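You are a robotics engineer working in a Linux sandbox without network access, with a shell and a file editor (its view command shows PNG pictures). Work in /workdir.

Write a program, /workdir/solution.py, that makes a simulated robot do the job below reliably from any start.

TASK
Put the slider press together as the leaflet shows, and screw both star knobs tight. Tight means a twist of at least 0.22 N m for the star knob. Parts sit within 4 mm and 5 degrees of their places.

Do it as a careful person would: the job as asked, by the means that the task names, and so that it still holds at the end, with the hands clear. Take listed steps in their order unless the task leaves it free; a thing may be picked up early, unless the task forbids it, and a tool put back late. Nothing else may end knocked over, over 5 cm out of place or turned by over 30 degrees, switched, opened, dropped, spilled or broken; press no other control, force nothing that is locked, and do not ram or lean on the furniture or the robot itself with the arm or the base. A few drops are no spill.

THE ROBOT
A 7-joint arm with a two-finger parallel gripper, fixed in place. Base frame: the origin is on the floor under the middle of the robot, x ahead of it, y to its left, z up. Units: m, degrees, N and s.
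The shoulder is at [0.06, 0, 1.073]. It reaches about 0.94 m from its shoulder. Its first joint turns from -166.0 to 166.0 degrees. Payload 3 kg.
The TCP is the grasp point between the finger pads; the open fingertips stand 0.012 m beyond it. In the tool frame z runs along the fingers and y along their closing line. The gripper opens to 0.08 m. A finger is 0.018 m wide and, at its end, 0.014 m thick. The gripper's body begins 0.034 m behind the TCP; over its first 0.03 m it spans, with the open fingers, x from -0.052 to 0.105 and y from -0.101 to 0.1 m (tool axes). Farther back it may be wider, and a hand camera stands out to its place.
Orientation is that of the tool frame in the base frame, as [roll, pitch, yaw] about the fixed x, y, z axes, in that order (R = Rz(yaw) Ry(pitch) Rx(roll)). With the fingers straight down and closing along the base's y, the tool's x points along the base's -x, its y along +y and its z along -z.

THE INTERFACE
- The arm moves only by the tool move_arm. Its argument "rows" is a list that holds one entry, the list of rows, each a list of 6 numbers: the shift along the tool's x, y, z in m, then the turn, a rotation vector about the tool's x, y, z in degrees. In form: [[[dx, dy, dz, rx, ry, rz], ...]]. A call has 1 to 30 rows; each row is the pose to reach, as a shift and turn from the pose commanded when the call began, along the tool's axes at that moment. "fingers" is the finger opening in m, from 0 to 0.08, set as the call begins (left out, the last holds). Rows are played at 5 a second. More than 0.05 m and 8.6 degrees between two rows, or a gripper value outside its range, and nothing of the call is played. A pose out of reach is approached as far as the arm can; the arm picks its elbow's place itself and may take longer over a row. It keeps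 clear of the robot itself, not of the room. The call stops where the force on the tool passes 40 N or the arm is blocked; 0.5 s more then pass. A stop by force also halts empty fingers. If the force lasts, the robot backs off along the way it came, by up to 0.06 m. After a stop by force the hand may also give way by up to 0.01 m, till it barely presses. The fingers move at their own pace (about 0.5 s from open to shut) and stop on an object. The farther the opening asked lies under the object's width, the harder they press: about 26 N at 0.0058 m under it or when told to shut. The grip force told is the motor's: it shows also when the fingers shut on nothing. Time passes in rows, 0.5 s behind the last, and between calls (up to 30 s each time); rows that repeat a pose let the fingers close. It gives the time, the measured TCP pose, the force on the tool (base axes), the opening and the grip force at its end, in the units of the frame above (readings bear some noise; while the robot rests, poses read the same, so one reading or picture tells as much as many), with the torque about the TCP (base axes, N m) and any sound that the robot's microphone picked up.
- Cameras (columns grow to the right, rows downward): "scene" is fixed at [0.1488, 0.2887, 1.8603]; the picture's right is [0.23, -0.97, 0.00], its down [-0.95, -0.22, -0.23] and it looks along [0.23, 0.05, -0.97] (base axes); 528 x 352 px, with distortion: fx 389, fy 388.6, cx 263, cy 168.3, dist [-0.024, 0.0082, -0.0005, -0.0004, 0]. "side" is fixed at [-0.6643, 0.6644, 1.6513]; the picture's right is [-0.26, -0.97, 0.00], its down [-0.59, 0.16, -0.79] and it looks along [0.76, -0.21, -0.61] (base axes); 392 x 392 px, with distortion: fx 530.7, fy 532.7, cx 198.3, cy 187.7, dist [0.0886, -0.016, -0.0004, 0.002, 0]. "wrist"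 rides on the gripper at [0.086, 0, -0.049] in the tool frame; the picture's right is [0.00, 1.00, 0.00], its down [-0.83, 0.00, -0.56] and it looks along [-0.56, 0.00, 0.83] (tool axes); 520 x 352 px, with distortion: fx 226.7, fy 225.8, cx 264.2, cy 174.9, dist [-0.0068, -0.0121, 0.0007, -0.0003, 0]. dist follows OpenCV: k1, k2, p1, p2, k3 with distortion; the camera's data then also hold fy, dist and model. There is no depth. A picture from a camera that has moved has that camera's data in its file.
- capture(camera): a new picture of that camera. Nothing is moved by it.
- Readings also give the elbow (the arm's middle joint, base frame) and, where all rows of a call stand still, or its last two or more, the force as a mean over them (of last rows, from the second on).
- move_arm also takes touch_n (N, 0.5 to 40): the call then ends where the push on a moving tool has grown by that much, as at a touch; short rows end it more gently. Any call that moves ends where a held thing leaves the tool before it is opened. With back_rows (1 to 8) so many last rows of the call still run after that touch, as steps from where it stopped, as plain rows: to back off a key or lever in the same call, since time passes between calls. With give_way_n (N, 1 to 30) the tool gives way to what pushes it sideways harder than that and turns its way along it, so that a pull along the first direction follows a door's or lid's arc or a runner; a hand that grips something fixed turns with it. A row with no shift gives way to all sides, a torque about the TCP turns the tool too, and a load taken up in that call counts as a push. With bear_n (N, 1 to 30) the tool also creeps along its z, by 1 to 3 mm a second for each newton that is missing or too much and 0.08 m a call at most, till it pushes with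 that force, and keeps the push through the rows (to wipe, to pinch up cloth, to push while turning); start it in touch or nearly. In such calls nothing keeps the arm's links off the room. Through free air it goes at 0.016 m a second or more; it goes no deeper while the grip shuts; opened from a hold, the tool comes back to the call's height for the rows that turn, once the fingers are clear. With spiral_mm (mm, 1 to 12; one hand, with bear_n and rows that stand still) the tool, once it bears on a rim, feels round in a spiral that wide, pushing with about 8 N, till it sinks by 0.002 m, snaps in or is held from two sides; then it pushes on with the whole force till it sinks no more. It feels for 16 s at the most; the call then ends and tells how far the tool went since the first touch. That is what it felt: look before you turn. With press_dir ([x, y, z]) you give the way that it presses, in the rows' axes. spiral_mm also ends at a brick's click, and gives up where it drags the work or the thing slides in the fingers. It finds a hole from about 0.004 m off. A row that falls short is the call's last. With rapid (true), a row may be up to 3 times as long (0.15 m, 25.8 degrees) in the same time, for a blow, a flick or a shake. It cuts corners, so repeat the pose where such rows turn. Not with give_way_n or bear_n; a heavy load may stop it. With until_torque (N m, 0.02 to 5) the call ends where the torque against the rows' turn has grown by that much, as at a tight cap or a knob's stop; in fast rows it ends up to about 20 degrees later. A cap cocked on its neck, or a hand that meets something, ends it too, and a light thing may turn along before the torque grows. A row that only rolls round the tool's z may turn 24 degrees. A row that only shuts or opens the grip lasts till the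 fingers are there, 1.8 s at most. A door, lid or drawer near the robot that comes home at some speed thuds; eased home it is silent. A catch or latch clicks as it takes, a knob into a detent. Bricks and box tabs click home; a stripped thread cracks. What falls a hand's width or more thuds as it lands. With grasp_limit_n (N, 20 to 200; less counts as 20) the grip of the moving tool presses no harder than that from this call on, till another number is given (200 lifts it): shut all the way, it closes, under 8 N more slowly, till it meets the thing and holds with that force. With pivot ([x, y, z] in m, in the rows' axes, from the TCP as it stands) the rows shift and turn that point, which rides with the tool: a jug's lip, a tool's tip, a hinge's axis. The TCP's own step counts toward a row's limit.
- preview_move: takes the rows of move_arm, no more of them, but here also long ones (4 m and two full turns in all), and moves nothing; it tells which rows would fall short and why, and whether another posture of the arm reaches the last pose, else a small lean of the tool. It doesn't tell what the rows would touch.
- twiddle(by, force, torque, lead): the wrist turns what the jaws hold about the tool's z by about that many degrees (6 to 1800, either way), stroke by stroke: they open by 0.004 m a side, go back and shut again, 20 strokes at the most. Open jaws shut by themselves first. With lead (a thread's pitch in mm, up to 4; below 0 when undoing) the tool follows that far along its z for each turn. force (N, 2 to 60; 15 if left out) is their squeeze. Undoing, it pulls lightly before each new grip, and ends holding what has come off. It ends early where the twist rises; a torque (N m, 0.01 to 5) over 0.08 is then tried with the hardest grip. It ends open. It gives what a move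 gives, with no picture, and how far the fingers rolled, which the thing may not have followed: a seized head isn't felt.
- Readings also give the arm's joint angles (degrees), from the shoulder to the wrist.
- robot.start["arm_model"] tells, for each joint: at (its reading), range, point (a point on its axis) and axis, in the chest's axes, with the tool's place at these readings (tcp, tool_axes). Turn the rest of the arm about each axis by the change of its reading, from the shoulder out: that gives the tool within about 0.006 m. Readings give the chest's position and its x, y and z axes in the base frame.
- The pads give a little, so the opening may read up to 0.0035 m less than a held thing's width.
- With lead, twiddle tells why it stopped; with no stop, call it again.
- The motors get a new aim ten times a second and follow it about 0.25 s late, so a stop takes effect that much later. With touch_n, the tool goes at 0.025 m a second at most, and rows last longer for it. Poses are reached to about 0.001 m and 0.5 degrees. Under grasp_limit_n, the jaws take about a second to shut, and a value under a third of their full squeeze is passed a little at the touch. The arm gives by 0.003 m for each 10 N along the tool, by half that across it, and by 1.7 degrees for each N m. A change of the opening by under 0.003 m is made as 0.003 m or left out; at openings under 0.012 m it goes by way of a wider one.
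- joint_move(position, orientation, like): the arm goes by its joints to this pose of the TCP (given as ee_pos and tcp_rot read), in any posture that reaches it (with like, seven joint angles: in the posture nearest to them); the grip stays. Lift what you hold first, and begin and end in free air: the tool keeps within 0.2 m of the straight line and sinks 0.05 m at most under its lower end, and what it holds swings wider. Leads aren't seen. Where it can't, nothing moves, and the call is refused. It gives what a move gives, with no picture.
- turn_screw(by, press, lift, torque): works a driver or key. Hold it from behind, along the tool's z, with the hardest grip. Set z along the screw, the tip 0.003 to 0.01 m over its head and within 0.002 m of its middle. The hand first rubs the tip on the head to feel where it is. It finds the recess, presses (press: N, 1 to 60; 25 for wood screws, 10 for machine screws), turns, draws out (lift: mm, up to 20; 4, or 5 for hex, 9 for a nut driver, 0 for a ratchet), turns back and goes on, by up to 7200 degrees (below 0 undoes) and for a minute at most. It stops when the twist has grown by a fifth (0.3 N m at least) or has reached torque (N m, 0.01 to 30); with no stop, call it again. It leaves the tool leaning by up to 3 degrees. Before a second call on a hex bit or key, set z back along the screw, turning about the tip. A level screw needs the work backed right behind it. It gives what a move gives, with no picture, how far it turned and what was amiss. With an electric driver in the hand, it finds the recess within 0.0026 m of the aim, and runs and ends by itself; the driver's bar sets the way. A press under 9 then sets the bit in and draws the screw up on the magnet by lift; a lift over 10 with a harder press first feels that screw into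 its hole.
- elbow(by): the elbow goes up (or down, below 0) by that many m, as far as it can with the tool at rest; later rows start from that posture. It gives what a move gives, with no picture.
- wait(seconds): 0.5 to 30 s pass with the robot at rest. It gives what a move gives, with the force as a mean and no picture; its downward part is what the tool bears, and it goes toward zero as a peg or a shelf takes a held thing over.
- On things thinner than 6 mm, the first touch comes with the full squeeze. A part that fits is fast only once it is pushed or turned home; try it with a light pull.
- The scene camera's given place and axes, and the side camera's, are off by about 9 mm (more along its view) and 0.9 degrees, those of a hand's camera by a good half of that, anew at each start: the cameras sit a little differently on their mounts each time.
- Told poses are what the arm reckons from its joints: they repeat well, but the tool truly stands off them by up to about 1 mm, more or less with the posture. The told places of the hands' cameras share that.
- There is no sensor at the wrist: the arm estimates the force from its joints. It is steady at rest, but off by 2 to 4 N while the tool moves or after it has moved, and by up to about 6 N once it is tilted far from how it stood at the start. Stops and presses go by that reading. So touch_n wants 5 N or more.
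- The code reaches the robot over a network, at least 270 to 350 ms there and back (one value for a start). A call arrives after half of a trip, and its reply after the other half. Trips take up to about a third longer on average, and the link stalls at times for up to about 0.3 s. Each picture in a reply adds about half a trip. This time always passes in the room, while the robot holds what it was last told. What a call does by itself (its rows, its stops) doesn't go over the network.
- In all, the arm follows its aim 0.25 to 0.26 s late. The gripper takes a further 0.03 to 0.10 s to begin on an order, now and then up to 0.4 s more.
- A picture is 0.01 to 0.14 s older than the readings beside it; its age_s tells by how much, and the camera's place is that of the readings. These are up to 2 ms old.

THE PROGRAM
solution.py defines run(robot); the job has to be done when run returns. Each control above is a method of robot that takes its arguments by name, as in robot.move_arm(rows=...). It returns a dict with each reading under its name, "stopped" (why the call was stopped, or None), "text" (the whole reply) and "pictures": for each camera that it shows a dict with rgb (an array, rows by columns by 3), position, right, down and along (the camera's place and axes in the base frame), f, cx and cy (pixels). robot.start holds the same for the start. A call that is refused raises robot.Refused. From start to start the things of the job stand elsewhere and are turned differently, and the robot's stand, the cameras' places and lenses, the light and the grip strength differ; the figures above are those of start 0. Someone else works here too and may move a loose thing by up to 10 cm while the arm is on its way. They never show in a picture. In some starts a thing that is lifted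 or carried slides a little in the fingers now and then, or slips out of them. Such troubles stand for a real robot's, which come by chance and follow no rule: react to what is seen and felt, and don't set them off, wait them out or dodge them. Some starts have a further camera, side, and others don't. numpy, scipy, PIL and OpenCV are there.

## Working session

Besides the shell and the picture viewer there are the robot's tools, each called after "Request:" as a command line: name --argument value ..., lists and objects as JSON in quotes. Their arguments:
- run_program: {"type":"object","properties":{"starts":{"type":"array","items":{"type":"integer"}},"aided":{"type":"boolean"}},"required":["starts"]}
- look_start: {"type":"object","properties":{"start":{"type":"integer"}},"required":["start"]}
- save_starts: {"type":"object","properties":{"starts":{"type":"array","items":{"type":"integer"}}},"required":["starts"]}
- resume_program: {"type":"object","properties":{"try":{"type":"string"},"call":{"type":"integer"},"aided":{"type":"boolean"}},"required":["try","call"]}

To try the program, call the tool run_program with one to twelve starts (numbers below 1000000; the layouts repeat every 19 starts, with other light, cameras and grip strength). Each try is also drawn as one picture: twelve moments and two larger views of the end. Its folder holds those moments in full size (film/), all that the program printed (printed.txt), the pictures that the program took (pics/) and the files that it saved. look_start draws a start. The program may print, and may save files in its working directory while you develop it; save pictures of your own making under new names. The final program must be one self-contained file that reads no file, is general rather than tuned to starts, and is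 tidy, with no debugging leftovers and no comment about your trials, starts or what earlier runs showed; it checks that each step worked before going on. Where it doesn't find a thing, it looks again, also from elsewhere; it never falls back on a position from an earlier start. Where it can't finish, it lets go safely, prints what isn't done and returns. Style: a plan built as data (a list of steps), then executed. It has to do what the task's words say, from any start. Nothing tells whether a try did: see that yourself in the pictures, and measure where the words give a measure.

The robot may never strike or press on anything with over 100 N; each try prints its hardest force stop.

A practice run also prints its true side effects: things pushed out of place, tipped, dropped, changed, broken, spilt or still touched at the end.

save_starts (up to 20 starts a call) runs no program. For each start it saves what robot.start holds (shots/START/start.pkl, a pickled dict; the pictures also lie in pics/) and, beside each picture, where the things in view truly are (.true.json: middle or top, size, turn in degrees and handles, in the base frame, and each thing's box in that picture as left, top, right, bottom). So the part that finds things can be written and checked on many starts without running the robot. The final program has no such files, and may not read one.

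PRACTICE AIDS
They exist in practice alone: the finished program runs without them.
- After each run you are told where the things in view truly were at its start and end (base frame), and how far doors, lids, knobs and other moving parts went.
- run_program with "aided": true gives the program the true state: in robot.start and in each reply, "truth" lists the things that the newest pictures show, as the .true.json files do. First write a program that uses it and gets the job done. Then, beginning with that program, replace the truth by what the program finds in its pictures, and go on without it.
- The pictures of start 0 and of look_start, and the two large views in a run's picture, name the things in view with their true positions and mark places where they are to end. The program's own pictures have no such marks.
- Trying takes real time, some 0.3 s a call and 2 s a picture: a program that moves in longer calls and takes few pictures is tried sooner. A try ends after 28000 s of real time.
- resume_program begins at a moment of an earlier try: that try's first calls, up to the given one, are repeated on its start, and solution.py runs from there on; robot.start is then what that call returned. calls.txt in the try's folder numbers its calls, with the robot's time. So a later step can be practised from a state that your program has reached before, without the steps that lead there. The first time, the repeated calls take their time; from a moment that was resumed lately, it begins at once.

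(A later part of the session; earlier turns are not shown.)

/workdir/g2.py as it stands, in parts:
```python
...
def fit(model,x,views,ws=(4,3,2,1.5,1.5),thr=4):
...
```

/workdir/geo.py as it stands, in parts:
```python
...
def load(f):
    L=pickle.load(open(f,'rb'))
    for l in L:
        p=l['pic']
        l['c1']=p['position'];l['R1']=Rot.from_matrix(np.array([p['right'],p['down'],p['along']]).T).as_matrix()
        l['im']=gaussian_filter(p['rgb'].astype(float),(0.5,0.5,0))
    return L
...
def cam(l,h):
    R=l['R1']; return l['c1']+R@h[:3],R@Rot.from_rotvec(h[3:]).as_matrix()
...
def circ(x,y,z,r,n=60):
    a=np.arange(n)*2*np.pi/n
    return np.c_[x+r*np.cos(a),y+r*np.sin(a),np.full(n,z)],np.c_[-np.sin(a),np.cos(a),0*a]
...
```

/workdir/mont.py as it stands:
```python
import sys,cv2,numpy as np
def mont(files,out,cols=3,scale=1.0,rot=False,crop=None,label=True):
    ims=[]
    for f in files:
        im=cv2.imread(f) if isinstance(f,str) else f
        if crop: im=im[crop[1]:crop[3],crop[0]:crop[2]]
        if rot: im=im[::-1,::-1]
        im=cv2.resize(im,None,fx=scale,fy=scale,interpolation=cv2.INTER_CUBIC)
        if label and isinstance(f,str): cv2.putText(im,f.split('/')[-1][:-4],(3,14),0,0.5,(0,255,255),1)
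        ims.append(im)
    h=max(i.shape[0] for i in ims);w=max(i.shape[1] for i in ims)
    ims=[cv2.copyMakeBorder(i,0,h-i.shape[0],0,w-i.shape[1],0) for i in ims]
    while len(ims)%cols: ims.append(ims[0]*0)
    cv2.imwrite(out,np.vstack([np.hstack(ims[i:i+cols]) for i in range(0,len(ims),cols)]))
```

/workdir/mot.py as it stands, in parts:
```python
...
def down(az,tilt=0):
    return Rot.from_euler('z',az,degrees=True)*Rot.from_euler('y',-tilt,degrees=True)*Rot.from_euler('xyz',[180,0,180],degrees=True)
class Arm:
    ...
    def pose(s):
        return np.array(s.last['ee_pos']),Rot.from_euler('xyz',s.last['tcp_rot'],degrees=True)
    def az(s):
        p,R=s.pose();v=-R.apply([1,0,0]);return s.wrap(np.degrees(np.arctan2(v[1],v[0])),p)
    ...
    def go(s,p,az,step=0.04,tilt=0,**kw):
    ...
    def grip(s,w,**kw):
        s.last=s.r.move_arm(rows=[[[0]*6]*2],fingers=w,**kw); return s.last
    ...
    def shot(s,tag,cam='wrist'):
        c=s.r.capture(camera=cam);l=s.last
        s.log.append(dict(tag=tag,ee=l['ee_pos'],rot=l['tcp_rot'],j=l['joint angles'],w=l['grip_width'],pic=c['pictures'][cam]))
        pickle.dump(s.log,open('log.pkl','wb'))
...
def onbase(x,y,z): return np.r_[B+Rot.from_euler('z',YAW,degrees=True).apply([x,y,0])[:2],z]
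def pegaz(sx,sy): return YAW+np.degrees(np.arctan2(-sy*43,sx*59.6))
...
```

```bash
cd /workdir; cat $(ls -d runs/*|tail -1)/printed.txt | cut -c1-260
```

```text
[18.7, -9.0, 20.9, 139.5, 4.2, 48.7, -3.5]
time: 4.3
ee_pos: [0.4198, 0.2992, 1.0008]
tcp_rot: [-179.9, 0.3, -139.8]
contact_force: [-1.1, 0.8, -0.9]
ft_torque: [-0.02, -0.05, -0.02]
grip_width: 0.0801
gripper_force: 0.1
joint angles: [18.7, -9.0, 20.9, 139.5, 4.1, 48.7, -3.5]
elbow: [0.0761, 0.0359, 1.397]
out of reach, approached as far as the arm can: row 1
chest position: [0.0002, 0.0001, 1.073]
chest axes: [[1.0, 0.0, 0.0], [0.0, 1.0, 0.0], [0.0, 0.0, 1.0]]
disc down t 21.6 [-0.1 -0.9 -0.4] [180.0, 0.0, -120.1] F [-1.6, 2.3, -1.0] T [-0.1, -0.22, 0.11] w 0.068 0.0  
disc shut t 23.5 [ 0.1 -0.9 -0.1] [179.9, 0.0, -120.1] F [-1.7, 2.3, -0.9] T [-0.09, -0.22, 0.12] w 0.0502 25.6  {'mean force': [-1.68, 2.33, -0.89]}
disc up t 26.0 [235.8 479.1 930.3] [180.0, 0.0, -120.1] F [1.4, 1.1, 0.2] T [0.06, 0.26, -0.11] w 0.0502 25.2  
-284.2904366522532 [0.5579 0.3799 0.772 ]
  fine [-0.7876  0.4143  0.1   ] [-0.1213 -0.0726  0.3905]
  fine [ 0.4124 -0.2857 -0.8   ] [-0.1938  0.0496 -0.1096]
  fine [0.3124 0.5143 0.5   ] [ 0.3402  0.1194 -0.109 ]
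  fine [-0.6876 -0.4857 -1.    ] [-0.1938  0.0496 -0.1096]
  fine [0.1124 0.3143 0.7   ] [-0.1705 -0.2663  0.1907]
  fine [ 0.3124 -0.1857 -0.2   ] [ 0.2433  0.1442 -0.1092]
  fine [ 0.3124 -0.1857 -0.1   ] [ 0.2432  0.1444 -0.0092]
  fine [-0.7876 -0.1857 -0.1   ] [-0.1938  0.0494 -0.0096]
over [-0.  0.  0.] t 38.2 [-0.7876 -0.1857 11.9   ] [180.0, -0.2, -104.3] F [1.3, -0.7, 0.3] T [0.32, 0.25, -0.02] w 0.0502 26.1  
 touch t 40.9 [-0.0876  0.7143 -0.2   ] [180.0, -0.2, -104.3] F [-0.1, 3.0, 2.8] T [-0.21, 0.1, 0.1] w 0.0502 25.9 stopped in row 10: the force on the tool changed by as much as was asked; the commanded pose now lies on the row's line, as far along as the tool
 wait t 42.2 [-0.5876  0.2143 -0.2   ] [180.0, -0.2, -104.3] F [0.7, 4.0, 3.1] T [-0.21, 0.15, 0.1] w 0.0502 26.5  {'mean force': [0.44, 3.79, 2.5]}
over [-0.9691  0.2468  0.    ] t 47.5 [-1.5876 -0.0857 11.6   ] [179.8, 0.2, -104.4] F [1.6, 1.1, -0.2] T [0.02, 0.24, -0.03] w 0.0502 26.2  
 touch t 49.9 [-0.9876  0.4143 -0.6   ] [179.8, 0.2, -104.3] F [0.8, 1.9, 0.8] T [-0.09, 0.07, 0.11] w 0.0502 25.7 stopped in row 8: the force on the tool changed by as much as was asked; the commanded pose now lies on the row's line, as far along as the tool 
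 wait t 51.2 [-1.0876  0.0143 -0.5   ] [179.9, 0.2, -104.4] F [3.3, 2.0, -0.5] T [-0.08, 0.12, 0.13] w 0.0502 26.0  {'mean force': [2.57, 2.01, -0.11]}
over [-1.9381  0.4937  0.    ] t 56.4 [-1.9876 -0.4857 12.1   ] [179.8, 0.2, -104.4] F [-0.7, 1.4, -0.6] T [0.13, 0.03, -0.1] w 0.0502 26.7  
 touch t 59.0 [-1.0876  0.2143 -0.3   ] [179.8, 0.2, -104.4] F [2.1, 1.0, 1.3] T [0.19, 0.08, 0.18] w 0.0502 25.9 stopped in row 9: the force on the tool changed by as much as was asked; the commanded pose now lies on the row's line, as far along as the tool g
 wait t 60.3 [-1.0876  0.1143 -0.3   ] [179.9, 0.3, -104.4] F [4.6, 1.9, 0.6] T [0.24, 0.08, 0.21] w 0.0502 26.0  {'mean force': [4.18, 1.82, 0.58]}
over [-2.9072  0.7405  0.    ] t 65.5 [-3.0876  0.9143 11.5   ] [-179.9, -0.2, -104.4] F [-0.6, 0.3, -0.9] T [-0.02, -0.06, -0.06] w 0.0502 25.9  
 touch t 67.8 [-2.2876  1.3143  3.8   ] [-179.7, -0.1, -104.4] F [1.3, 1.3, 0.7] T [-0.17, 0.1, 0.06] w 0.0502 26.3 stopped in row 7: the force on the tool changed by as much as was asked; the commanded pose now lies on the row's line, as far along as the tool
 wait t 69.1 [-2.8876  1.0143  4.4   ] [-179.6, -0.1, -104.4] F [2.6, 2.3, 0.4] T [-0.18, 0.08, 0.05] w 0.0502 26.1  {'mean force': [2.15, 2.15, 0.21]}
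over [ 1.9381 -0.4937 -0.    ] t 74.3 [ 1.8124 -0.3857 11.8   ] [-179.7, -0.1, -104.4] F [-2.2, -0.6, 0.1] T [0.17, -0.28, -0.13] w 0.0502 25.3  
 touch t 76.8 [ 0.9124 -0.4857 -0.4   ] [-179.7, -0.1, -104.4] F [-0.3, 2.2, 2.3] T [-0.19, -0.02, 0.08] w 0.0502 26.6 stopped in row 9: the force on the tool changed by as much as was asked; the commanded pose now lies on the row's line, as far along as the t
 wait t 78.1 [ 1.0124 -0.4857 -0.5   ] [-179.8, -0.1, -104.4] F [-2.3, 2.8, 2.2] T [-0.17, -0.01, 0.08] w 0.0502 25.9  {'mean force': [-1.34, 2.51, 2.01]}
over [-0.4937 -1.9381 -0.    ] t 83.5 [-0.6876 -2.5857 12.9   ] [-179.7, -0.2, -104.4] F [-0.2, 0.2, -1.0] T [0.04, 0.13, 0.0] w 0.0502 26.4  
 touch t 86.2 [ 0.0124 -1.1857 -0.5   ] [-179.7, -0.1, -104.4] F [-3.1, 3.8, 1.1] T [0.06, -0.19, 0.04] w 0.0502 26.0 stopped in row 10: the force on the tool changed by as much as was asked; the commanded pose now lies on the row's line, as far along as the t
 wait t 87.5 [-0.0876 -1.1857 -0.4   ] [-179.6, 0.0, -104.4] F [-0.7, 5.1, 0.4] T [0.06, -0.22, 0.03] w 0.0502 26.2  {'mean force': [-1.31, 4.64, 0.59]}
over [0.4937 1.9381 0.    ] t 91.9 [ 0.4124  1.9143 11.6   ] [179.9, -0.2, -104.4] F [1.1, 0.9, -0.3] T [-0.2, 0.21, 0.04] w 0.0502 26.5  
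 touch t 94.2 [1.0124 1.4143 2.8   ] [-180.0, -0.1, -104.4] F [-1.0, 0.6, 1.6] T [-0.2, 0.14, 0.0] w 0.0502 25.9 stopped in row 8: the force on the tool changed by as much as was asked; the commanded pose now lies on the row's line, as far along as the tool go
 wait t 95.6 [0.9124 1.3143 2.7   ] [-180.0, -0.1, -104.4] F [-0.5, 1.0, 0.2] T [-0.17, 0.13, 0.0] w 0.0502 26.1  {'mean force': [-0.57, 1.01, 0.27]}
over [-4.8453  1.2342  0.    ] t 100.9 [-4.8876  0.7143 12.7   ] [179.8, 0.4, -104.4] F [-0.1, -0.3, -0.2] T [0.25, -0.02, 0.12] w 0.0502 26.0  
 touch t 103.0 [-4.9876  1.4143  5.3   ] [179.8, 0.3, -104.4] F [-0.4, -1.3, 2.5] T [0.19, 0.14, 0.07] w 0.0502 26.1 stopped in row 6: the force on the tool changed by as much as was asked; the commanded pose now lies on the row's line, as far along as the too
 wait t 104.2 [-4.8876  1.4143  5.3   ] [179.8, 0.4, -104.4] F [-0.2, -1.2, 1.8] T [0.19, 0.13, 0.07] w 0.0502 26.3  {'mean force': [-0.25, -1.14, 1.9]}
spiral t 126.7 [-1.2876 -3.2857 -1.2   ] [179.8, 0.4, -104.4] F [2.7, 10.6, 6.4] T [0.1, -0.34, 0.16] w 0.0502 26.0  {'mean force': [-0.43, 1.1, 7.21], 'the tool went since the first touch': [-0.0003, -0.003, -0.0004]}
time: 126.7
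ee_pos: [0.5566, 0.3766, 0.7708]
tcp_rot: [179.8, 0.4, -104.4]
contact_force: [2.7, 10.6, 6.4]
mean force: [-0.43, 1.1, 7.21]
ft_torque: [0.1, -0.34, 0.16]
grip_width: 0.0502
gripper_force: 26.0
joint angles: [13.3, 43.3, 23.9, 107.9, -28.5, 34.5, -20.4]
elbow: [0.3171, 0.0949, 1.2509]
joints allow a turn about the tool's z of: [190.0, -210.0]
the tool went since the first touch: [-0.0003, -0.003, -0.0004]
chest position: [0.0002, 0.0002, 1.073]
chest axes: [[1.0, 0.0, 0.0], [0.0, 1.0, -0.0002], [0.0, 0.0002, 1.0]]
open t 128.9 [-1.2876 -3.5857 -1.2   ] [179.8, 0.4, -104.3] F [-0.4, 1.2, -0.5] T [-0.01, -0.05, 0.08] w 0.0622 0.1  {'mean force': [-0.53, 1.42, -0.22]}
up t 130.3 [-2.9876 -8.0857 52.8   ] [179.4, 0.2, -104.9] F [1.8, 1.8, 0.3] T [-0.05, 0.29, -0.03] w 0.0622 0.2  
```

```bash
cd /workdir; python3 -c "
from mont import *;import pickle
L=pickle.load(open('runs/005_start0/log.pkl','rb'))
print([l['tag'] for l in L])
im=lambda l:l['pic']['rgb'][...,::-1].copy()
mont([im(L[0])[0:250,100:392],im(L[2])[0:250,100:392]],'v/a.png',2,2.7)
mont([im(l) for l in L[3:]],'v/b.png',3,1,True)
"
```

```text
['hand', 'hand', 'hand', 'disc_hover', 'disc_shut', 'disc_up', 'disc_over', 'disc_set', 'disc_done']
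```

View /workdir/v/a.png

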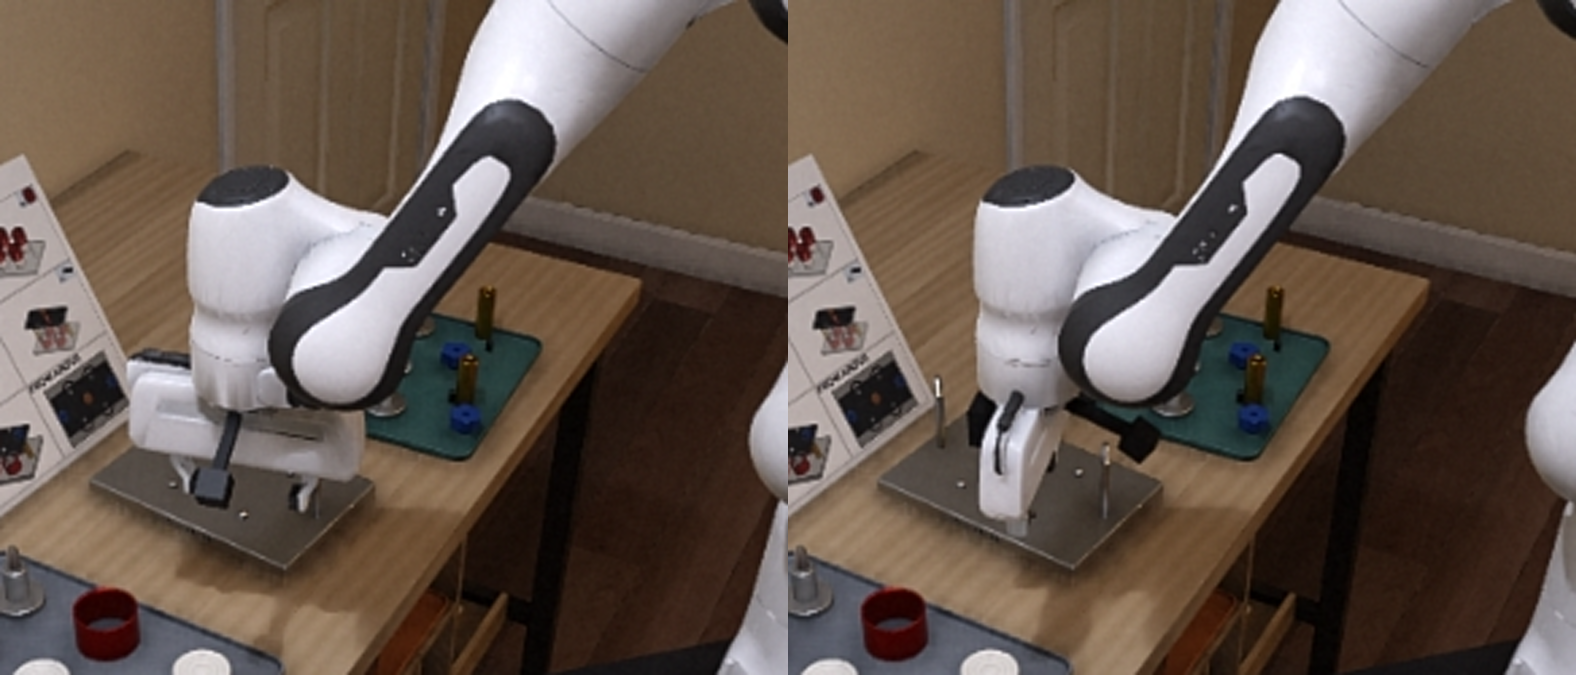

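View /workdir/v/b.png

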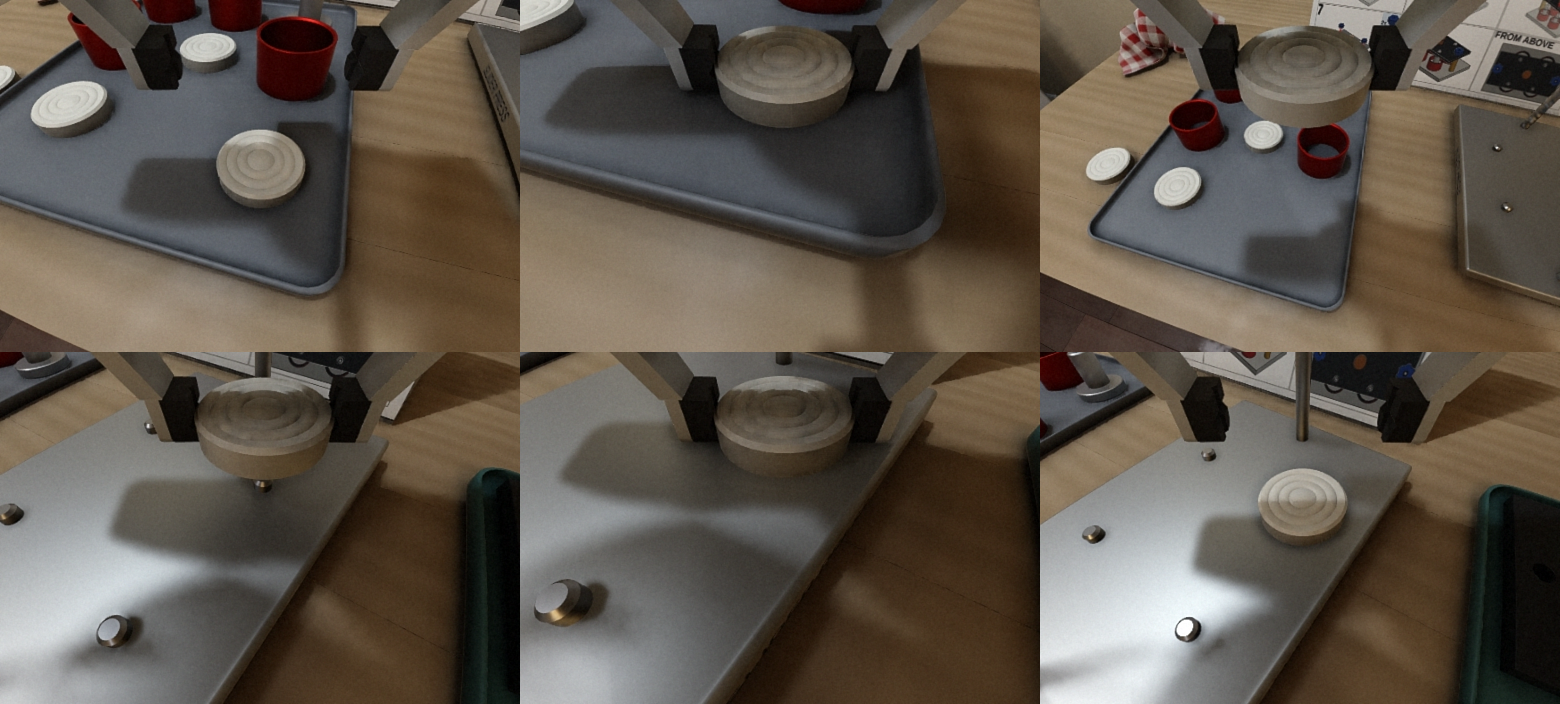

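```bash
cd /workdir; python3 -c "
from g2 import *
pic=lambda i:dict(L[i]['pic'],position=cam(L[i],h)[0],right=cam(L[i],h)[1][:,0],down=cam(L[i],h)[1][:,1],along=cam(L[i],h)[1][:,2])
p=tri([pic(i) for i in(25,26,27)],[[370-485/2.5-.5,280-(718-525)/2.5-.5],[370-(758-525)/2.5-.5,280-(638-525)/2.5-.5],[370-(1534-1050)/2.5-.5,280-(670-525)/2.5-.5]])
print(fit(lambda x,c:circ(*x,20),[*p,.004],[25,26,27])[0]*1000)
"
cat >> mot.py <<'EOF'
def shift(a,p,step=0.02,**kw):
    p0,R0=a.pose();d=R0.inv().apply(np.array(p)-p0);n=int(min(30,max(1,np.ceil(np.linalg.norm(d)/step))))
    a.last=a.r.move_arm(rows=[[list(np.r_[d*k/n,0,0,0]) for k in range(1,n+1)]],**kw);return a.last
def brief(a,P): return '%s F%s%s'%(np.round((a.pose()[0]-P)*1000,1),a.last['contact_force'],' STOP' if a.last['stopped'] else '')
def pick(a,x,y,z,az,w,tag,H=0.93):
    p=a.pose()[0];a.go([p[0],p[1],0.93],a.az(),fingers=w);P=np.array([x,y,z])
    a.go([x,y,0.93],az);a.go(P+[0,0,.07],az);a.shot(tag+'_hover')
    shift(a,P+[0,0,.03]);s=brief(a,P);shift(a,P,0.015);s+=brief(a,P);a.grip(0);print(tag,'pick',s,brief(a,P),a.last['grip_width']);a.shot(tag+'_shut')
    a.go([x,y,H],az,step=0.03);print('   up',a.last['contact_force'],a.last['grip_width'])
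def place(a,P,az,clear,w,tag,tests=(),H=0.93,t=8):
    a.go([P[0],P[1],H],az);a.go(P+[0,0,clear+.025],az);a.shot(tag+'_over')
    ty=down(az).apply([0,1,0]);tx=down(az).apply([1,0,0])
    for dx,dy in list(tests)+[(0,0)]:
        Q=P+(dx*tx+dy*ty)/1000
        shift(a,Q+[0,0,clear+.012]);s=brief(a,P);shift(a,Q+[0,0,clear+.003]);s+=brief(a,P)
        shift(a,Q+[0,0,-.004],0.003,touch_n=t);print(tag,(dx,dy),s,'->',brief(a,P),a.last['grip_width'])
        if (dx,dy)!=(0,0): shift(a,np.r_[a.pose()[0][:2],P[2]+clear+.025])
    a.shot(tag+'_set')
    if w is None: return
    a.grip(w);shift(a,np.r_[a.pose()[0][:2],P[2]+0.07]);a.shot(tag+'_done')
EOF
```

```text
[662.46  73.03 765.97   4.2 ]
```

```bash
cd /workdir; cat mot.py > solution.py; cat >> solution.py <<'EOF'
def run(robot):
    a=Arm(robot)
    a.go([0.42,0.3,1.0],40)
    pegs=[(-1,1),(-1,-1),(1,1),(1,-1)]
    for (x,y,z,az),(sx,sy) in zip([(.2354,.479,.7578,60),(.261,.619,.7578,5),(.141,.594,.7578,56),(.072,.673,.7538,135)],pegs):
        pick(a,x,y,z,az,0.066,'disc');place(a,onbase(sx*.044,sy*.043,.7718),pegaz(sx,sy),.006,.062,'disc')
    for k,((x,y,az),(sx,sy)) in enumerate(zip([(.308,.551,70),(.19,.668,70),(.262,.74,135),(.321,.682,45)],pegs)):
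        pick(a,x,y,.782,az,0.074,'ring');place(a,onbase(sx*.044,sy*.043,.796),pegaz(sx,sy),.012,.068,'ring',[(1.5,0),(-2.5,0),(0,1.5),(0,-2.5)] if k==0 else ())
    for k,((x,y,az),(sx,sy)) in enumerate(zip([(.38,.623,45),(.601,.183,45),(.675,.15,45),(.752,.092,45)],pegs)):
        pick(a,x,y,.786,az,0.045,'punch');place(a,onbase(sx*.044,sy*.043,.812),pegaz(sx,sy),.026,.036,'punch',[(1.5,0),(-2.5,0),(0,1.5),(0,-2.5)] if k==0 else ())
    for k,((x,y,az),sx) in enumerate(zip([(.581,.093,45),(.717,.016,45)],(1,-1))):
        pick(a,x,y,.802,az,0.04,'sleeve',.96);place(a,onbase(sx*.1035,0,.816),40,.089,.032,'sleeve',[(2,0),(0,-3)] if k==0 else (),H=.96)
    pick(a,.7507,.2339,.782,48.2,0.05,'plate',.95);place(a,onbase(0,0,.858),129.9,.027,.045,'plate',H=.95)
    pick(a,.5371,.1095,.762,40.4,0.05,'knob');place(a,onbase(.1035,0,.865),40,.002,None,'knob',H=.93)
    print(robot.twiddle(by=360,lead=1.25,torque=0.3)['text'])
    a.last=robot.wait(seconds=.5);a.shot('twiddled')
EOF
```

```text
(no output)
```

Request:
run_program --starts '[0]' --aided true

```text
start 0: the program ran to its end; ended at 552 s after 350 calls; force stops 0; side effects: none; picture: runs/006_start0/film.png
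truly, at the start (base frame, m): press base middle [0.497, 0.385, 0.793], turned -140.0 degrees; floor disc middle [0.072, 0.673, 0.746], turned 72.0 degrees; mould ring middle [0.19, 0.668, 0.763], turned -45.0 degrees; patty punch middle [0.38, 0.623, 0.778], turned -45.0 degrees; floor disc middle [0.235, 0.479, 0.75], turned -45.0 degrees; mould ring middle [0.308, 0.551, 0.763], turned -45.0 degrees; patty punch middle [0.601, 0.183, 0.778], turned -117.0 degrees; floor disc middle [0.261, 0.619, 0.75], turned 19.0 degrees; mould ring middle [0.262, 0.74, 0.763], turned -45.0 degrees; patty punch middle [0.675, 0.15, 0.778], turned -42.0 degrees; floor disc middle [0.141, 0.594, 0.75], turned 69.0 degrees; mould ring middle [0.321, 0.682, 0.763], turned -45.0 degrees; patty punch middle [0.752, 0.092, 0.778], turned -28.0 degrees; pressure plate middle [0.75, 0.234, 0.767], turned -42.0 degrees; spacer sleeve middle [0.581, 0.093, 0.775], turned -121.0 degrees; spacer sleeve middle [0.717, 0.016, 0.775], turned 100.0 degrees
truly, at the end (base frame, m): press base middle [0.497, 0.385, 0.793], turned -140.0 degrees; floor disc middle [0.435, 0.39, 0.764], turned -167.0 degrees; mould ring middle [0.503, 0.447, 0.777], turned -111.0 degrees; patty punch middle [0.558, 0.38, 0.804], turned -14.0 degrees; floor disc middle [0.559, 0.38, 0.764], turned -23.0 degrees; mould ring middle [0.559, 0.379, 0.777], turned -37.0 degrees; patty punch middle [0.503, 0.446, 0.804], turned -158.0 degrees; floor disc middle [0.503, 0.446, 0.764], turned 18.0 degrees; mould ring middle [0.49, 0.324, 0.777], turned 4.0 degrees; patty punch middle [0.49, 0.323, 0.804], turned 98.0 degrees; floor disc middle [0.49, 0.324, 0.764], turned -164.0 degrees; mould ring middle [0.436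, 0.389, 0.777], turned 166.0 degrees; patty punch middle [0.436, 0.389, 0.804], turned -178.0 degrees; pressure plate middle [0.497, 0.385, 0.843], turned 40.0 degrees; spacer sleeve middle [0.417, 0.318, 0.789], turned -118.0 degrees; spacer sleeve middle [0.576, 0.451, 0.789], turned 96.0 degrees
6 38.1] F[-0.6, -0.2, 0.4][ 0.1 -0.2 29.1] F[0.3, 0.5, -2.6] -> [ 0.1 -0.4  0.3] F[2.2, 2.0, 2.1] STOP 0.0235
punch pick [ 0.6 -0.1 29.3] F[-0.5, 0.4, 0.5][0.2 0.1 0.7] F[1.8, 1.4, 0.0] [-0.1 -0.2  0.3] F[3.2, 1.9, -0.1] 0.0235
   up [1.2, -0.8, -0.6] 0.0235
punch (0, 0) [ 0.1  0.4 37.9] F[0.9, 2.0, -0.3][-0.4 -0.1 29.4] F[-0.4, 0.0, -1.1] -> [ 0.2 -0.1  0.3] F[0.3, 0.3, 2.9] STOP 0.0235
punch pick [ 0.   0.6 28.9] F[0.7, 1.6, -0.3][-0.4 -0.1  0.8] F[1.7, 1.0, 1.2] [-0.5 -0.8  0.4] F[1.9, 1.8, 0.7] 0.0235
   up [1.3, 0.5, -2.0] 0.0235
punch (0, 0) [-0.2 -0.1 37.2] F[-0.3, -0.2, 0.3][-0.3 -0.5 30. ] F[0.1, -0.4, 0.4] -> [0.6 0.4 0. ] F[-0.1, 0.8, 3.1] STOP 0.0235
sleeve pick [ 0.1 -0.2 29.5] F[0.8, 0.8, 1.8][0.6 0.  0.2] F[-1.3, 1.2, 0.4] [0.5 0.  0.4] F[-1.3, 1.1, 0.5] 0.0201
   up [-0.3, -0.7, -1.1] 0.0201
sleeve (2, 0) [ -1.3  -1.4 100.8] F[-0.9, 1.8, 0.4][-1.5 -0.6 92.3] F[-0.1, 2.4, -0.4] -> [-0.6 -0.4  0.8] F[5.2, 3.0, 2.1] STOP 0.0192
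sleeve (0, -3) [  1.8  -2.  100.7] F[1.2, 0.1, 1.2][ 1.9 -2.9 92.2] F[-1.0, 1.2, 1.2] -> [ 1.6 -1.9 66.9] F[0.2, 1.5, 1.3] STOP 0.0194
sleeve (0, 0) [ -0.2  -0.7 100.7] F[-1.0, 0.1, 0.9][-0.6  0.9 92.4] F[-0.5, 0.2, -0.5] -> [ 0.6 -0.2  0.3] F[0.6, -0.2, 3.2] STOP 0.0194
sleeve pick [ 0.2 -0.4 29.3] F[-0.9, 1.9, 1.3][-0.2  0.1  0.5] F[1.1, 1.5, 2.1] [-0.3  0.4  0.3] F[0.5, 1.1, 2.4] 0.0204
   up [-0.2, 3.1, -2.5] 0.0204
sleeve (0, 0) [  0.8  -0.3 100.8] F[1.5, 1.2, -0.4][-0.9  0.5 91.3] F[-0.1, 1.1, -1.6] -> [0.5 0.6 0. ] F[0.2, -0.2, 1.9] STOP 0.0204
plate pick [ 0.5  0.  29.2] F[0.4, 2.1, 0.0][-0.5  0.3  1. ] F[1.0, 0.8, 0.7] [-0.4  0.3  0.8] F[-0.2, 1.2, 0.1] 0.0282
   up [0.6, 1.5, -2.8] 0.0282
plate (0, 0) [ 0.3 -0.4 37.9] F[0.4, 1.8, -3.8][-1.   0.5 30. ] F[0.1, 2.6, -2.3] -> [0.6 0.  0.5] F[0.8, 0.0, -2.7] STOP 0.0282
knob pick [-0.3  0.  30.5] F[-0.5, 0.3, 1.7][ 0.1 -1.   0.1] F[0.1, 1.0, 0.6] [ 0.2 -0.7 -0.1] F[0.3, 0.9, 1.0] 0.0354
   up [-0.8, 1.6, -0.7] 0.0354
knob (0, 0) [ 0.1  0.  13.9] F[0.5, 0.6, 0.2][0.2 0.2 5.1] F[0.6, 0.6, 1.7] -> [ 0.2  0.1 -2. ] F[-1.7, 0.4, 1.9] STOP 0.0354
time: 550.5
ee_pos: [0.4168, 0.3183, 0.862]
tcp_rot: [-179.7, 0.0, -140.3]
contact_force: [1.3, 1.4, -0.8]
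mean force: [1.36, 1.39, -0.78]
ft_torque: [-0.2, 0.16, -0.08]
grip_width: 0.0544
gripper_force: 0.0
joint angles: [5.8, 12.5, 34.2, 141.5, -15.2, 28.9, 13.0]
elbow: [0.1901, 0.06, 1.367]
chest position: [0.0002, 0.0001, 1.073]
chest axes: [[1.0, 0.0, 0.0], [0.0, 1.0, 0.0], [0.0, 0.0, 1.0]]
fingers rolled: 360.0
strokes: 4
```

```bash
cd /workdir; cat $(ls -d runs/*|tail -1)/printed.txt | grep -v '^   up' | sed -E 's/\] F\[[^]]*\]\[/][/g' | cut -c1-200
```

```text
disc pick [-0.5 -0.8 30.4][ 0.4  0.6 -0.1] F[-0.1, 2.5, 1.1] [ 0.4  0.4 -0.4] F[0.2, 2.3, 0.1] 0.0502
disc (0, 0) [ 0.5  0.1 18.2][0.5 0.2 9.6] F[0.8, 1.1, 0.2] -> [-0.3 -0.1 -0.4] F[-0.6, 1.6, 2.9] STOP 0.0502
disc pick [ 0.8 -0.3 29.6][-0.1  0.3  0.3] F[-0.7, 2.3, 2.0] [-0.3  0.  -0.1] F[-0.6, 3.0, 1.3] 0.0502
disc (0, 0) [-0.2  0.5 18.1][-0.4 -1.1  8.9] F[-1.1, 1.1, 1.8] -> [ 0.9  0.5 -0.2] F[-0.2, 0.8, -0.1] STOP 0.0502
disc pick [ 0.8 -0.3 29.9][-0.8  0.   0.3] F[-0.1, 0.8, 0.5] [-0.8  0.1  0.6] F[0.3, 1.6, 0.4] 0.0502
disc (0, 0) [ 0.  -0.3 17.6][-0.1  0.6  9.1] F[1.2, 0.7, -0.8] -> [ 0.3 -0.4  0.4] F[0.5, 1.0, -0.6] STOP 0.0502
disc pick [ 0.6  0.6 30.3][-0.7 -1.   0.5] F[0.3, 0.7, 0.7] [-0.6 -1.   0.2] F[0.8, 0.9, 0.0] 0.051
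disc (0, 0) [-0.3 -0.4 18.6][0.6 0.6 9.4] F[-0.1, 0.8, -0.5] -> [ 0.8  0.1 -0.1] F[0.2, -0.5, 2.8] STOP 0.0512
ring pick [ 0.4 -0.5 29.8][-0.2  0.3  0.5] F[-2.6, 1.6, 1.0] [-0.2  0.3  0.4] F[-2.9, 1.7, 3.1] 0.0588
ring (1.5, 0) [-1.2 -1.5 23.7][-0.6 -1.5 14.6] F[1.3, 0.9, -0.5] -> [ 0.7 -1.3  0.8] F[-0.5, 1.3, 0.5] STOP 0.0588
ring (-2.5, 0) [ 0.2  2.9 24.8][ 0.3  2.4 15.3] F[-0.2, -1.1, 0.6] -> [1.7 1.4 0.6] F[0.4, 0.9, 2.0] STOP 0.059
ring (0, 1.5) [-0.9  0.7 24.1][-1.3  0.5 14.9] F[-0.4, 1.4, 0.1] -> [-1.6 -0.4  0.6] F[-0.2, 0.8, 0.2] STOP 0.059
ring (0, -2.5) [ 2.1  0.2 24.3][ 2.6 -0.7 15.5] F[-0.5, 0.9, 1.7] -> [ 2.2 -0.4  0.7] F[-0.3, 1.2, 1.9] STOP 0.0588
ring (0, 0) [-0.4  1.4 24.2][ 0.  -0.5 15.2] F[0.4, -0.6, -1.1] -> [1.1 0.4 0.7] F[0.0, 1.1, 1.6] STOP 0.059
ring pick [ 0.3 -0.3 29.4][0.1 0.3 0.7] F[-0.8, 2.0, 0.8] [0.1 0.  0.4] F[-1.0, 1.8, 0.7] 0.0588
ring (0, 0) [-1.1 -0.3 23.4][ 0.7  0.2 14.9] F[0.6, -0.1, 0.8] -> [0.6 0.5 0.5] F[0.1, 2.2, 1.1] STOP 0.0588
ring pick [ 0.1 -0.1 29.2][-0.3 -0.2  0.2] F[-1.3, 1.6, -0.2] [-0.2 -0.5  0.1] F[-1.6, 1.7, -0.3] 0.0592
ring (0, 0) [-0.5 -0.3 24.7][ 0.8 -0.  14.8] F[1.7, 0.9, 0.6] -> [ 0.4  0.8 -0.2] F[0.3, -0.7, -1.0] STOP 0.0592
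ring pick [-0.5  0.3 29.9][0.4 0.2 0.5] F[1.7, 1.4, 2.2] [0.2 0.1 0.2] F[1.5, 1.5, 1.6] 0.0592
ring (0, 0) [ 0.9 -0.3 24.3][-0.5 -0.3 15.4] F[0.7, 1.8, -0.2] -> [-0.1  0.8 -0.4] F[-0.9, 1.8, -0.2] STOP 0.0592
punch pick [-0.1 -0.9 28.8][ 0.4 -0.1  0. ] F[-1.6, 2.1, -0.2] [ 0.3 -0.1  0.1] F[-1.4, 1.8, -0.6] 0.0235
punch (1.5, 0) [ 0.5 -1.4 37.4][-0.9 -1.9 28.4] F[1.2, 0.3, -0.7] -> [ 1.1 -0.6  0.2] F[0.5, -0.1, 1.9] STOP 0.0235
punch (-2.5, 0) [ 0.2  3.3 38.3][ 0.9  2.  29. ] F[-0.1, 1.9, -0.6] -> [1.7 2.7 0.2] F[-1.1, 1.0, 2.8] STOP 0.0235
punch (0, 1.5) [-1.3  0.8 38.9][-2.1  0.7 27.9] F[0.4, 0.9, 0.2] -> [-0.3  0.2  0.4] F[-0.6, 0.5, 0.8] STOP 0.0235
punch (0, -2.5) [ 3.1 -0.1 37.7][ 1.6 -0.4 28.9] F[-0.8, 0.6, 1.1] -> [ 3.5 -1.   0.1] F[-2.0, 0.2, 3.3] STOP 0.0235
punch (0, 0) [-0.1  1.2 38.2][-0.6 -0.8 29.2] F[0.6, 1.2, -1.8] -> [0.5 0.4 0. ] F[-0.9, 1.2, -0.7] STOP 0.0235
punch pick [ 0.8 -0.5 29.5][-0.1  0.   0.2] F[0.6, -1.0, 1.2] [-0.2 -0.1  0.3] F[0.2, -1.1, 0.7] 0.0235
punch (0, 0) [-0.6  0.6 38.1][ 0.1 -0.2 29.1] F[0.3, 0.5, -2.6] -> [ 0.1 -0.4  0.3] F[2.2, 2.0, 2.1] STOP 0.0235
punch pick [ 0.6 -0.1 29.3][0.2 0.1 0.7] F[1.8, 1.4, 0.0] [-0.1 -0.2  0.3] F[3.2, 1.9, -0.1] 0.0235
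punch (0, 0) [ 0.1  0.4 37.9][-0.4 -0.1 29.4] F[-0.4, 0.0, -1.1] -> [ 0.2 -0.1  0.3] F[0.3, 0.3, 2.9] STOP 0.0235
punch pick [ 0.   0.6 28.9][-0.4 -0.1  0.8] F[1.7, 1.0, 1.2] [-0.5 -0.8  0.4] F[1.9, 1.8, 0.7] 0.0235
punch (0, 0) [-0.2 -0.1 37.2][-0.3 -0.5 30. ] F[0.1, -0.4, 0.4] -> [0.6 0.4 0. ] F[-0.1, 0.8, 3.1] STOP 0.0235
sleeve pick [ 0.1 -0.2 29.5][0.6 0.  0.2] F[-1.3, 1.2, 0.4] [0.5 0.  0.4] F[-1.3, 1.1, 0.5] 0.0201
sleeve (2, 0) [ -1.3  -1.4 100.8][-1.5 -0.6 92.3] F[-0.1, 2.4, -0.4] -> [-0.6 -0.4  0.8] F[5.2, 3.0, 2.1] STOP 0.0192
sleeve (0, -3) [  1.8  -2.  100.7][ 1.9 -2.9 92.2] F[-1.0, 1.2, 1.2] -> [ 1.6 -1.9 66.9] F[0.2, 1.5, 1.3] STOP 0.0194
sleeve (0, 0) [ -0.2  -0.7 100.7][-0.6  0.9 92.4] F[-0.5, 0.2, -0.5] -> [ 0.6 -0.2  0.3] F[0.6, -0.2, 3.2] STOP 0.0194
sleeve pick [ 0.2 -0.4 29.3][-0.2  0.1  0.5] F[1.1, 1.5, 2.1] [-0.3  0.4  0.3] F[0.5, 1.1, 2.4] 0.0204
sleeve (0, 0) [  0.8  -0.3 100.8][-0.9  0.5 91.3] F[-0.1, 1.1, -1.6] -> [0.5 0.6 0. ] F[0.2, -0.2, 1.9] STOP 0.0204
plate pick [ 0.5  0.  29.2][-0.5  0.3  1. ] F[1.0, 0.8, 0.7] [-0.4  0.3  0.8] F[-0.2, 1.2, 0.1] 0.0282
plate (0, 0) [ 0.3 -0.4 37.9][-1.   0.5 30. ] F[0.1, 2.6, -2.3] -> [0.6 0.  0.5] F[0.8, 0.0, -2.7] STOP 0.0282
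knob pick [-0.3  0.  30.5][ 0.1 -1.   0.1] F[0.1, 1.0, 0.6] [ 0.2 -0.7 -0.1] F[0.3, 0.9, 1.0] 0.0354
knob (0, 0) [ 0.1  0.  13.9][0.2 0.2 5.1] F[0.6, 0.6, 1.7] -> [ 0.2  0.1 -2. ] F[-1.7, 0.4, 1.9] STOP 0.0354
time: 550.5
ee_pos: [0.4168, 0.3183, 0.862]
tcp_rot: [-179.7, 0.0, -140.3]
contact_force: [1.3, 1.4, -0.8]
mean force: [1.36, 1.39, -0.78]
ft_torque: [-0.2, 0.16, -0.08]
grip_width: 0.0544
gripper_force: 0.0
joint angles: [5.8, 12.5, 34.2, 141.5, -15.2, 28.9, 13.0]
elbow: [0.1901, 0.06, 1.367]
chest position: [0.0002, 0.0001, 1.073]
chest axes: [[1.0, 0.0, 0.0], [0.0, 1.0, 0.0], [0.0, 0.0, 1.0]]
fingers rolled: 360.0
strokes: 4
```

```bash
cd /workdir; tail -7 runs/006_start0/calls.txt; python3 -c "
from mont import *;import pickle
L=pickle.load(open('runs/006_start0/log.pkl','rb'))
print(' '.join('%d:%s'%(i,l['tag']) for i,l in enumerate(L)))
im=lambda l:(255*(l['pic']['rgb'][...,::-1]/255.)**0.75).astype('uint8')
mont([im(L[i]) for i in (36,37,39,56,57,59,61,62,64,70,71,72,73,74,75,76,77,79)],'v/b.png',3,1,True)
"
```

```text
344 518.3 s move_arm
345 519.3 s move_arm
346 521.1 s move_arm
347 521.4 s capture
348 550.5 s twiddle
349 551.8 s wait
350 552.1 s capture
0:disc_hover 1:disc_shut 2:disc_over 3:disc_set 4:disc_done 5:disc_hover 6:disc_shut 7:disc_over 8:disc_set 9:disc_done 10:disc_hover 11:disc_shut 12:disc_over 13:disc_set 14:disc_done 15:disc_hover 16:disc_shut 17:disc_over 18:disc_set 19:disc_done 20:ring_hover 21:ring_shut 22:ring_over 23:ring_set 24:ring_done 25:ring_hover 26:ring_shut 27:ring_over 28:ring_set 29:ring_done 30:ring_hover 31:ring_shut 32:ring_over 33:ring_set 34:ring_done 35:ring_hover 36:ring_shut 37:ring_over 38:ring_set 39:ring_done 40:punch_hover 41:punch_shut 42:punch_over 43:punch_set 44:punch_done 45:punch_hover 46:punch_shut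 47:punch_over 48:punch_set 49:punch_done 50:punch_hover 51:punch_shut 52:punch_over 53:punch_set 54:punch_done 55:punch_hover 56:punch_shut 57:punch_over 58:punch_set 59:punch_done 60:sleeve_hover 61:sleeve_shut 62:sleeve_over 63:sleeve_set 64:sleeve_done 65:sleeve_hover 66:sleeve_shut 67:sleeve_over 68:sleeve_set 69:sleeve_done 70:plate_hover 71:plate_shut 72:plate_over 73:plate_set 74:plate_done 75:knob_hover 76:knob_shut 77:knob_over 78:knob_set 79:twiddled
```

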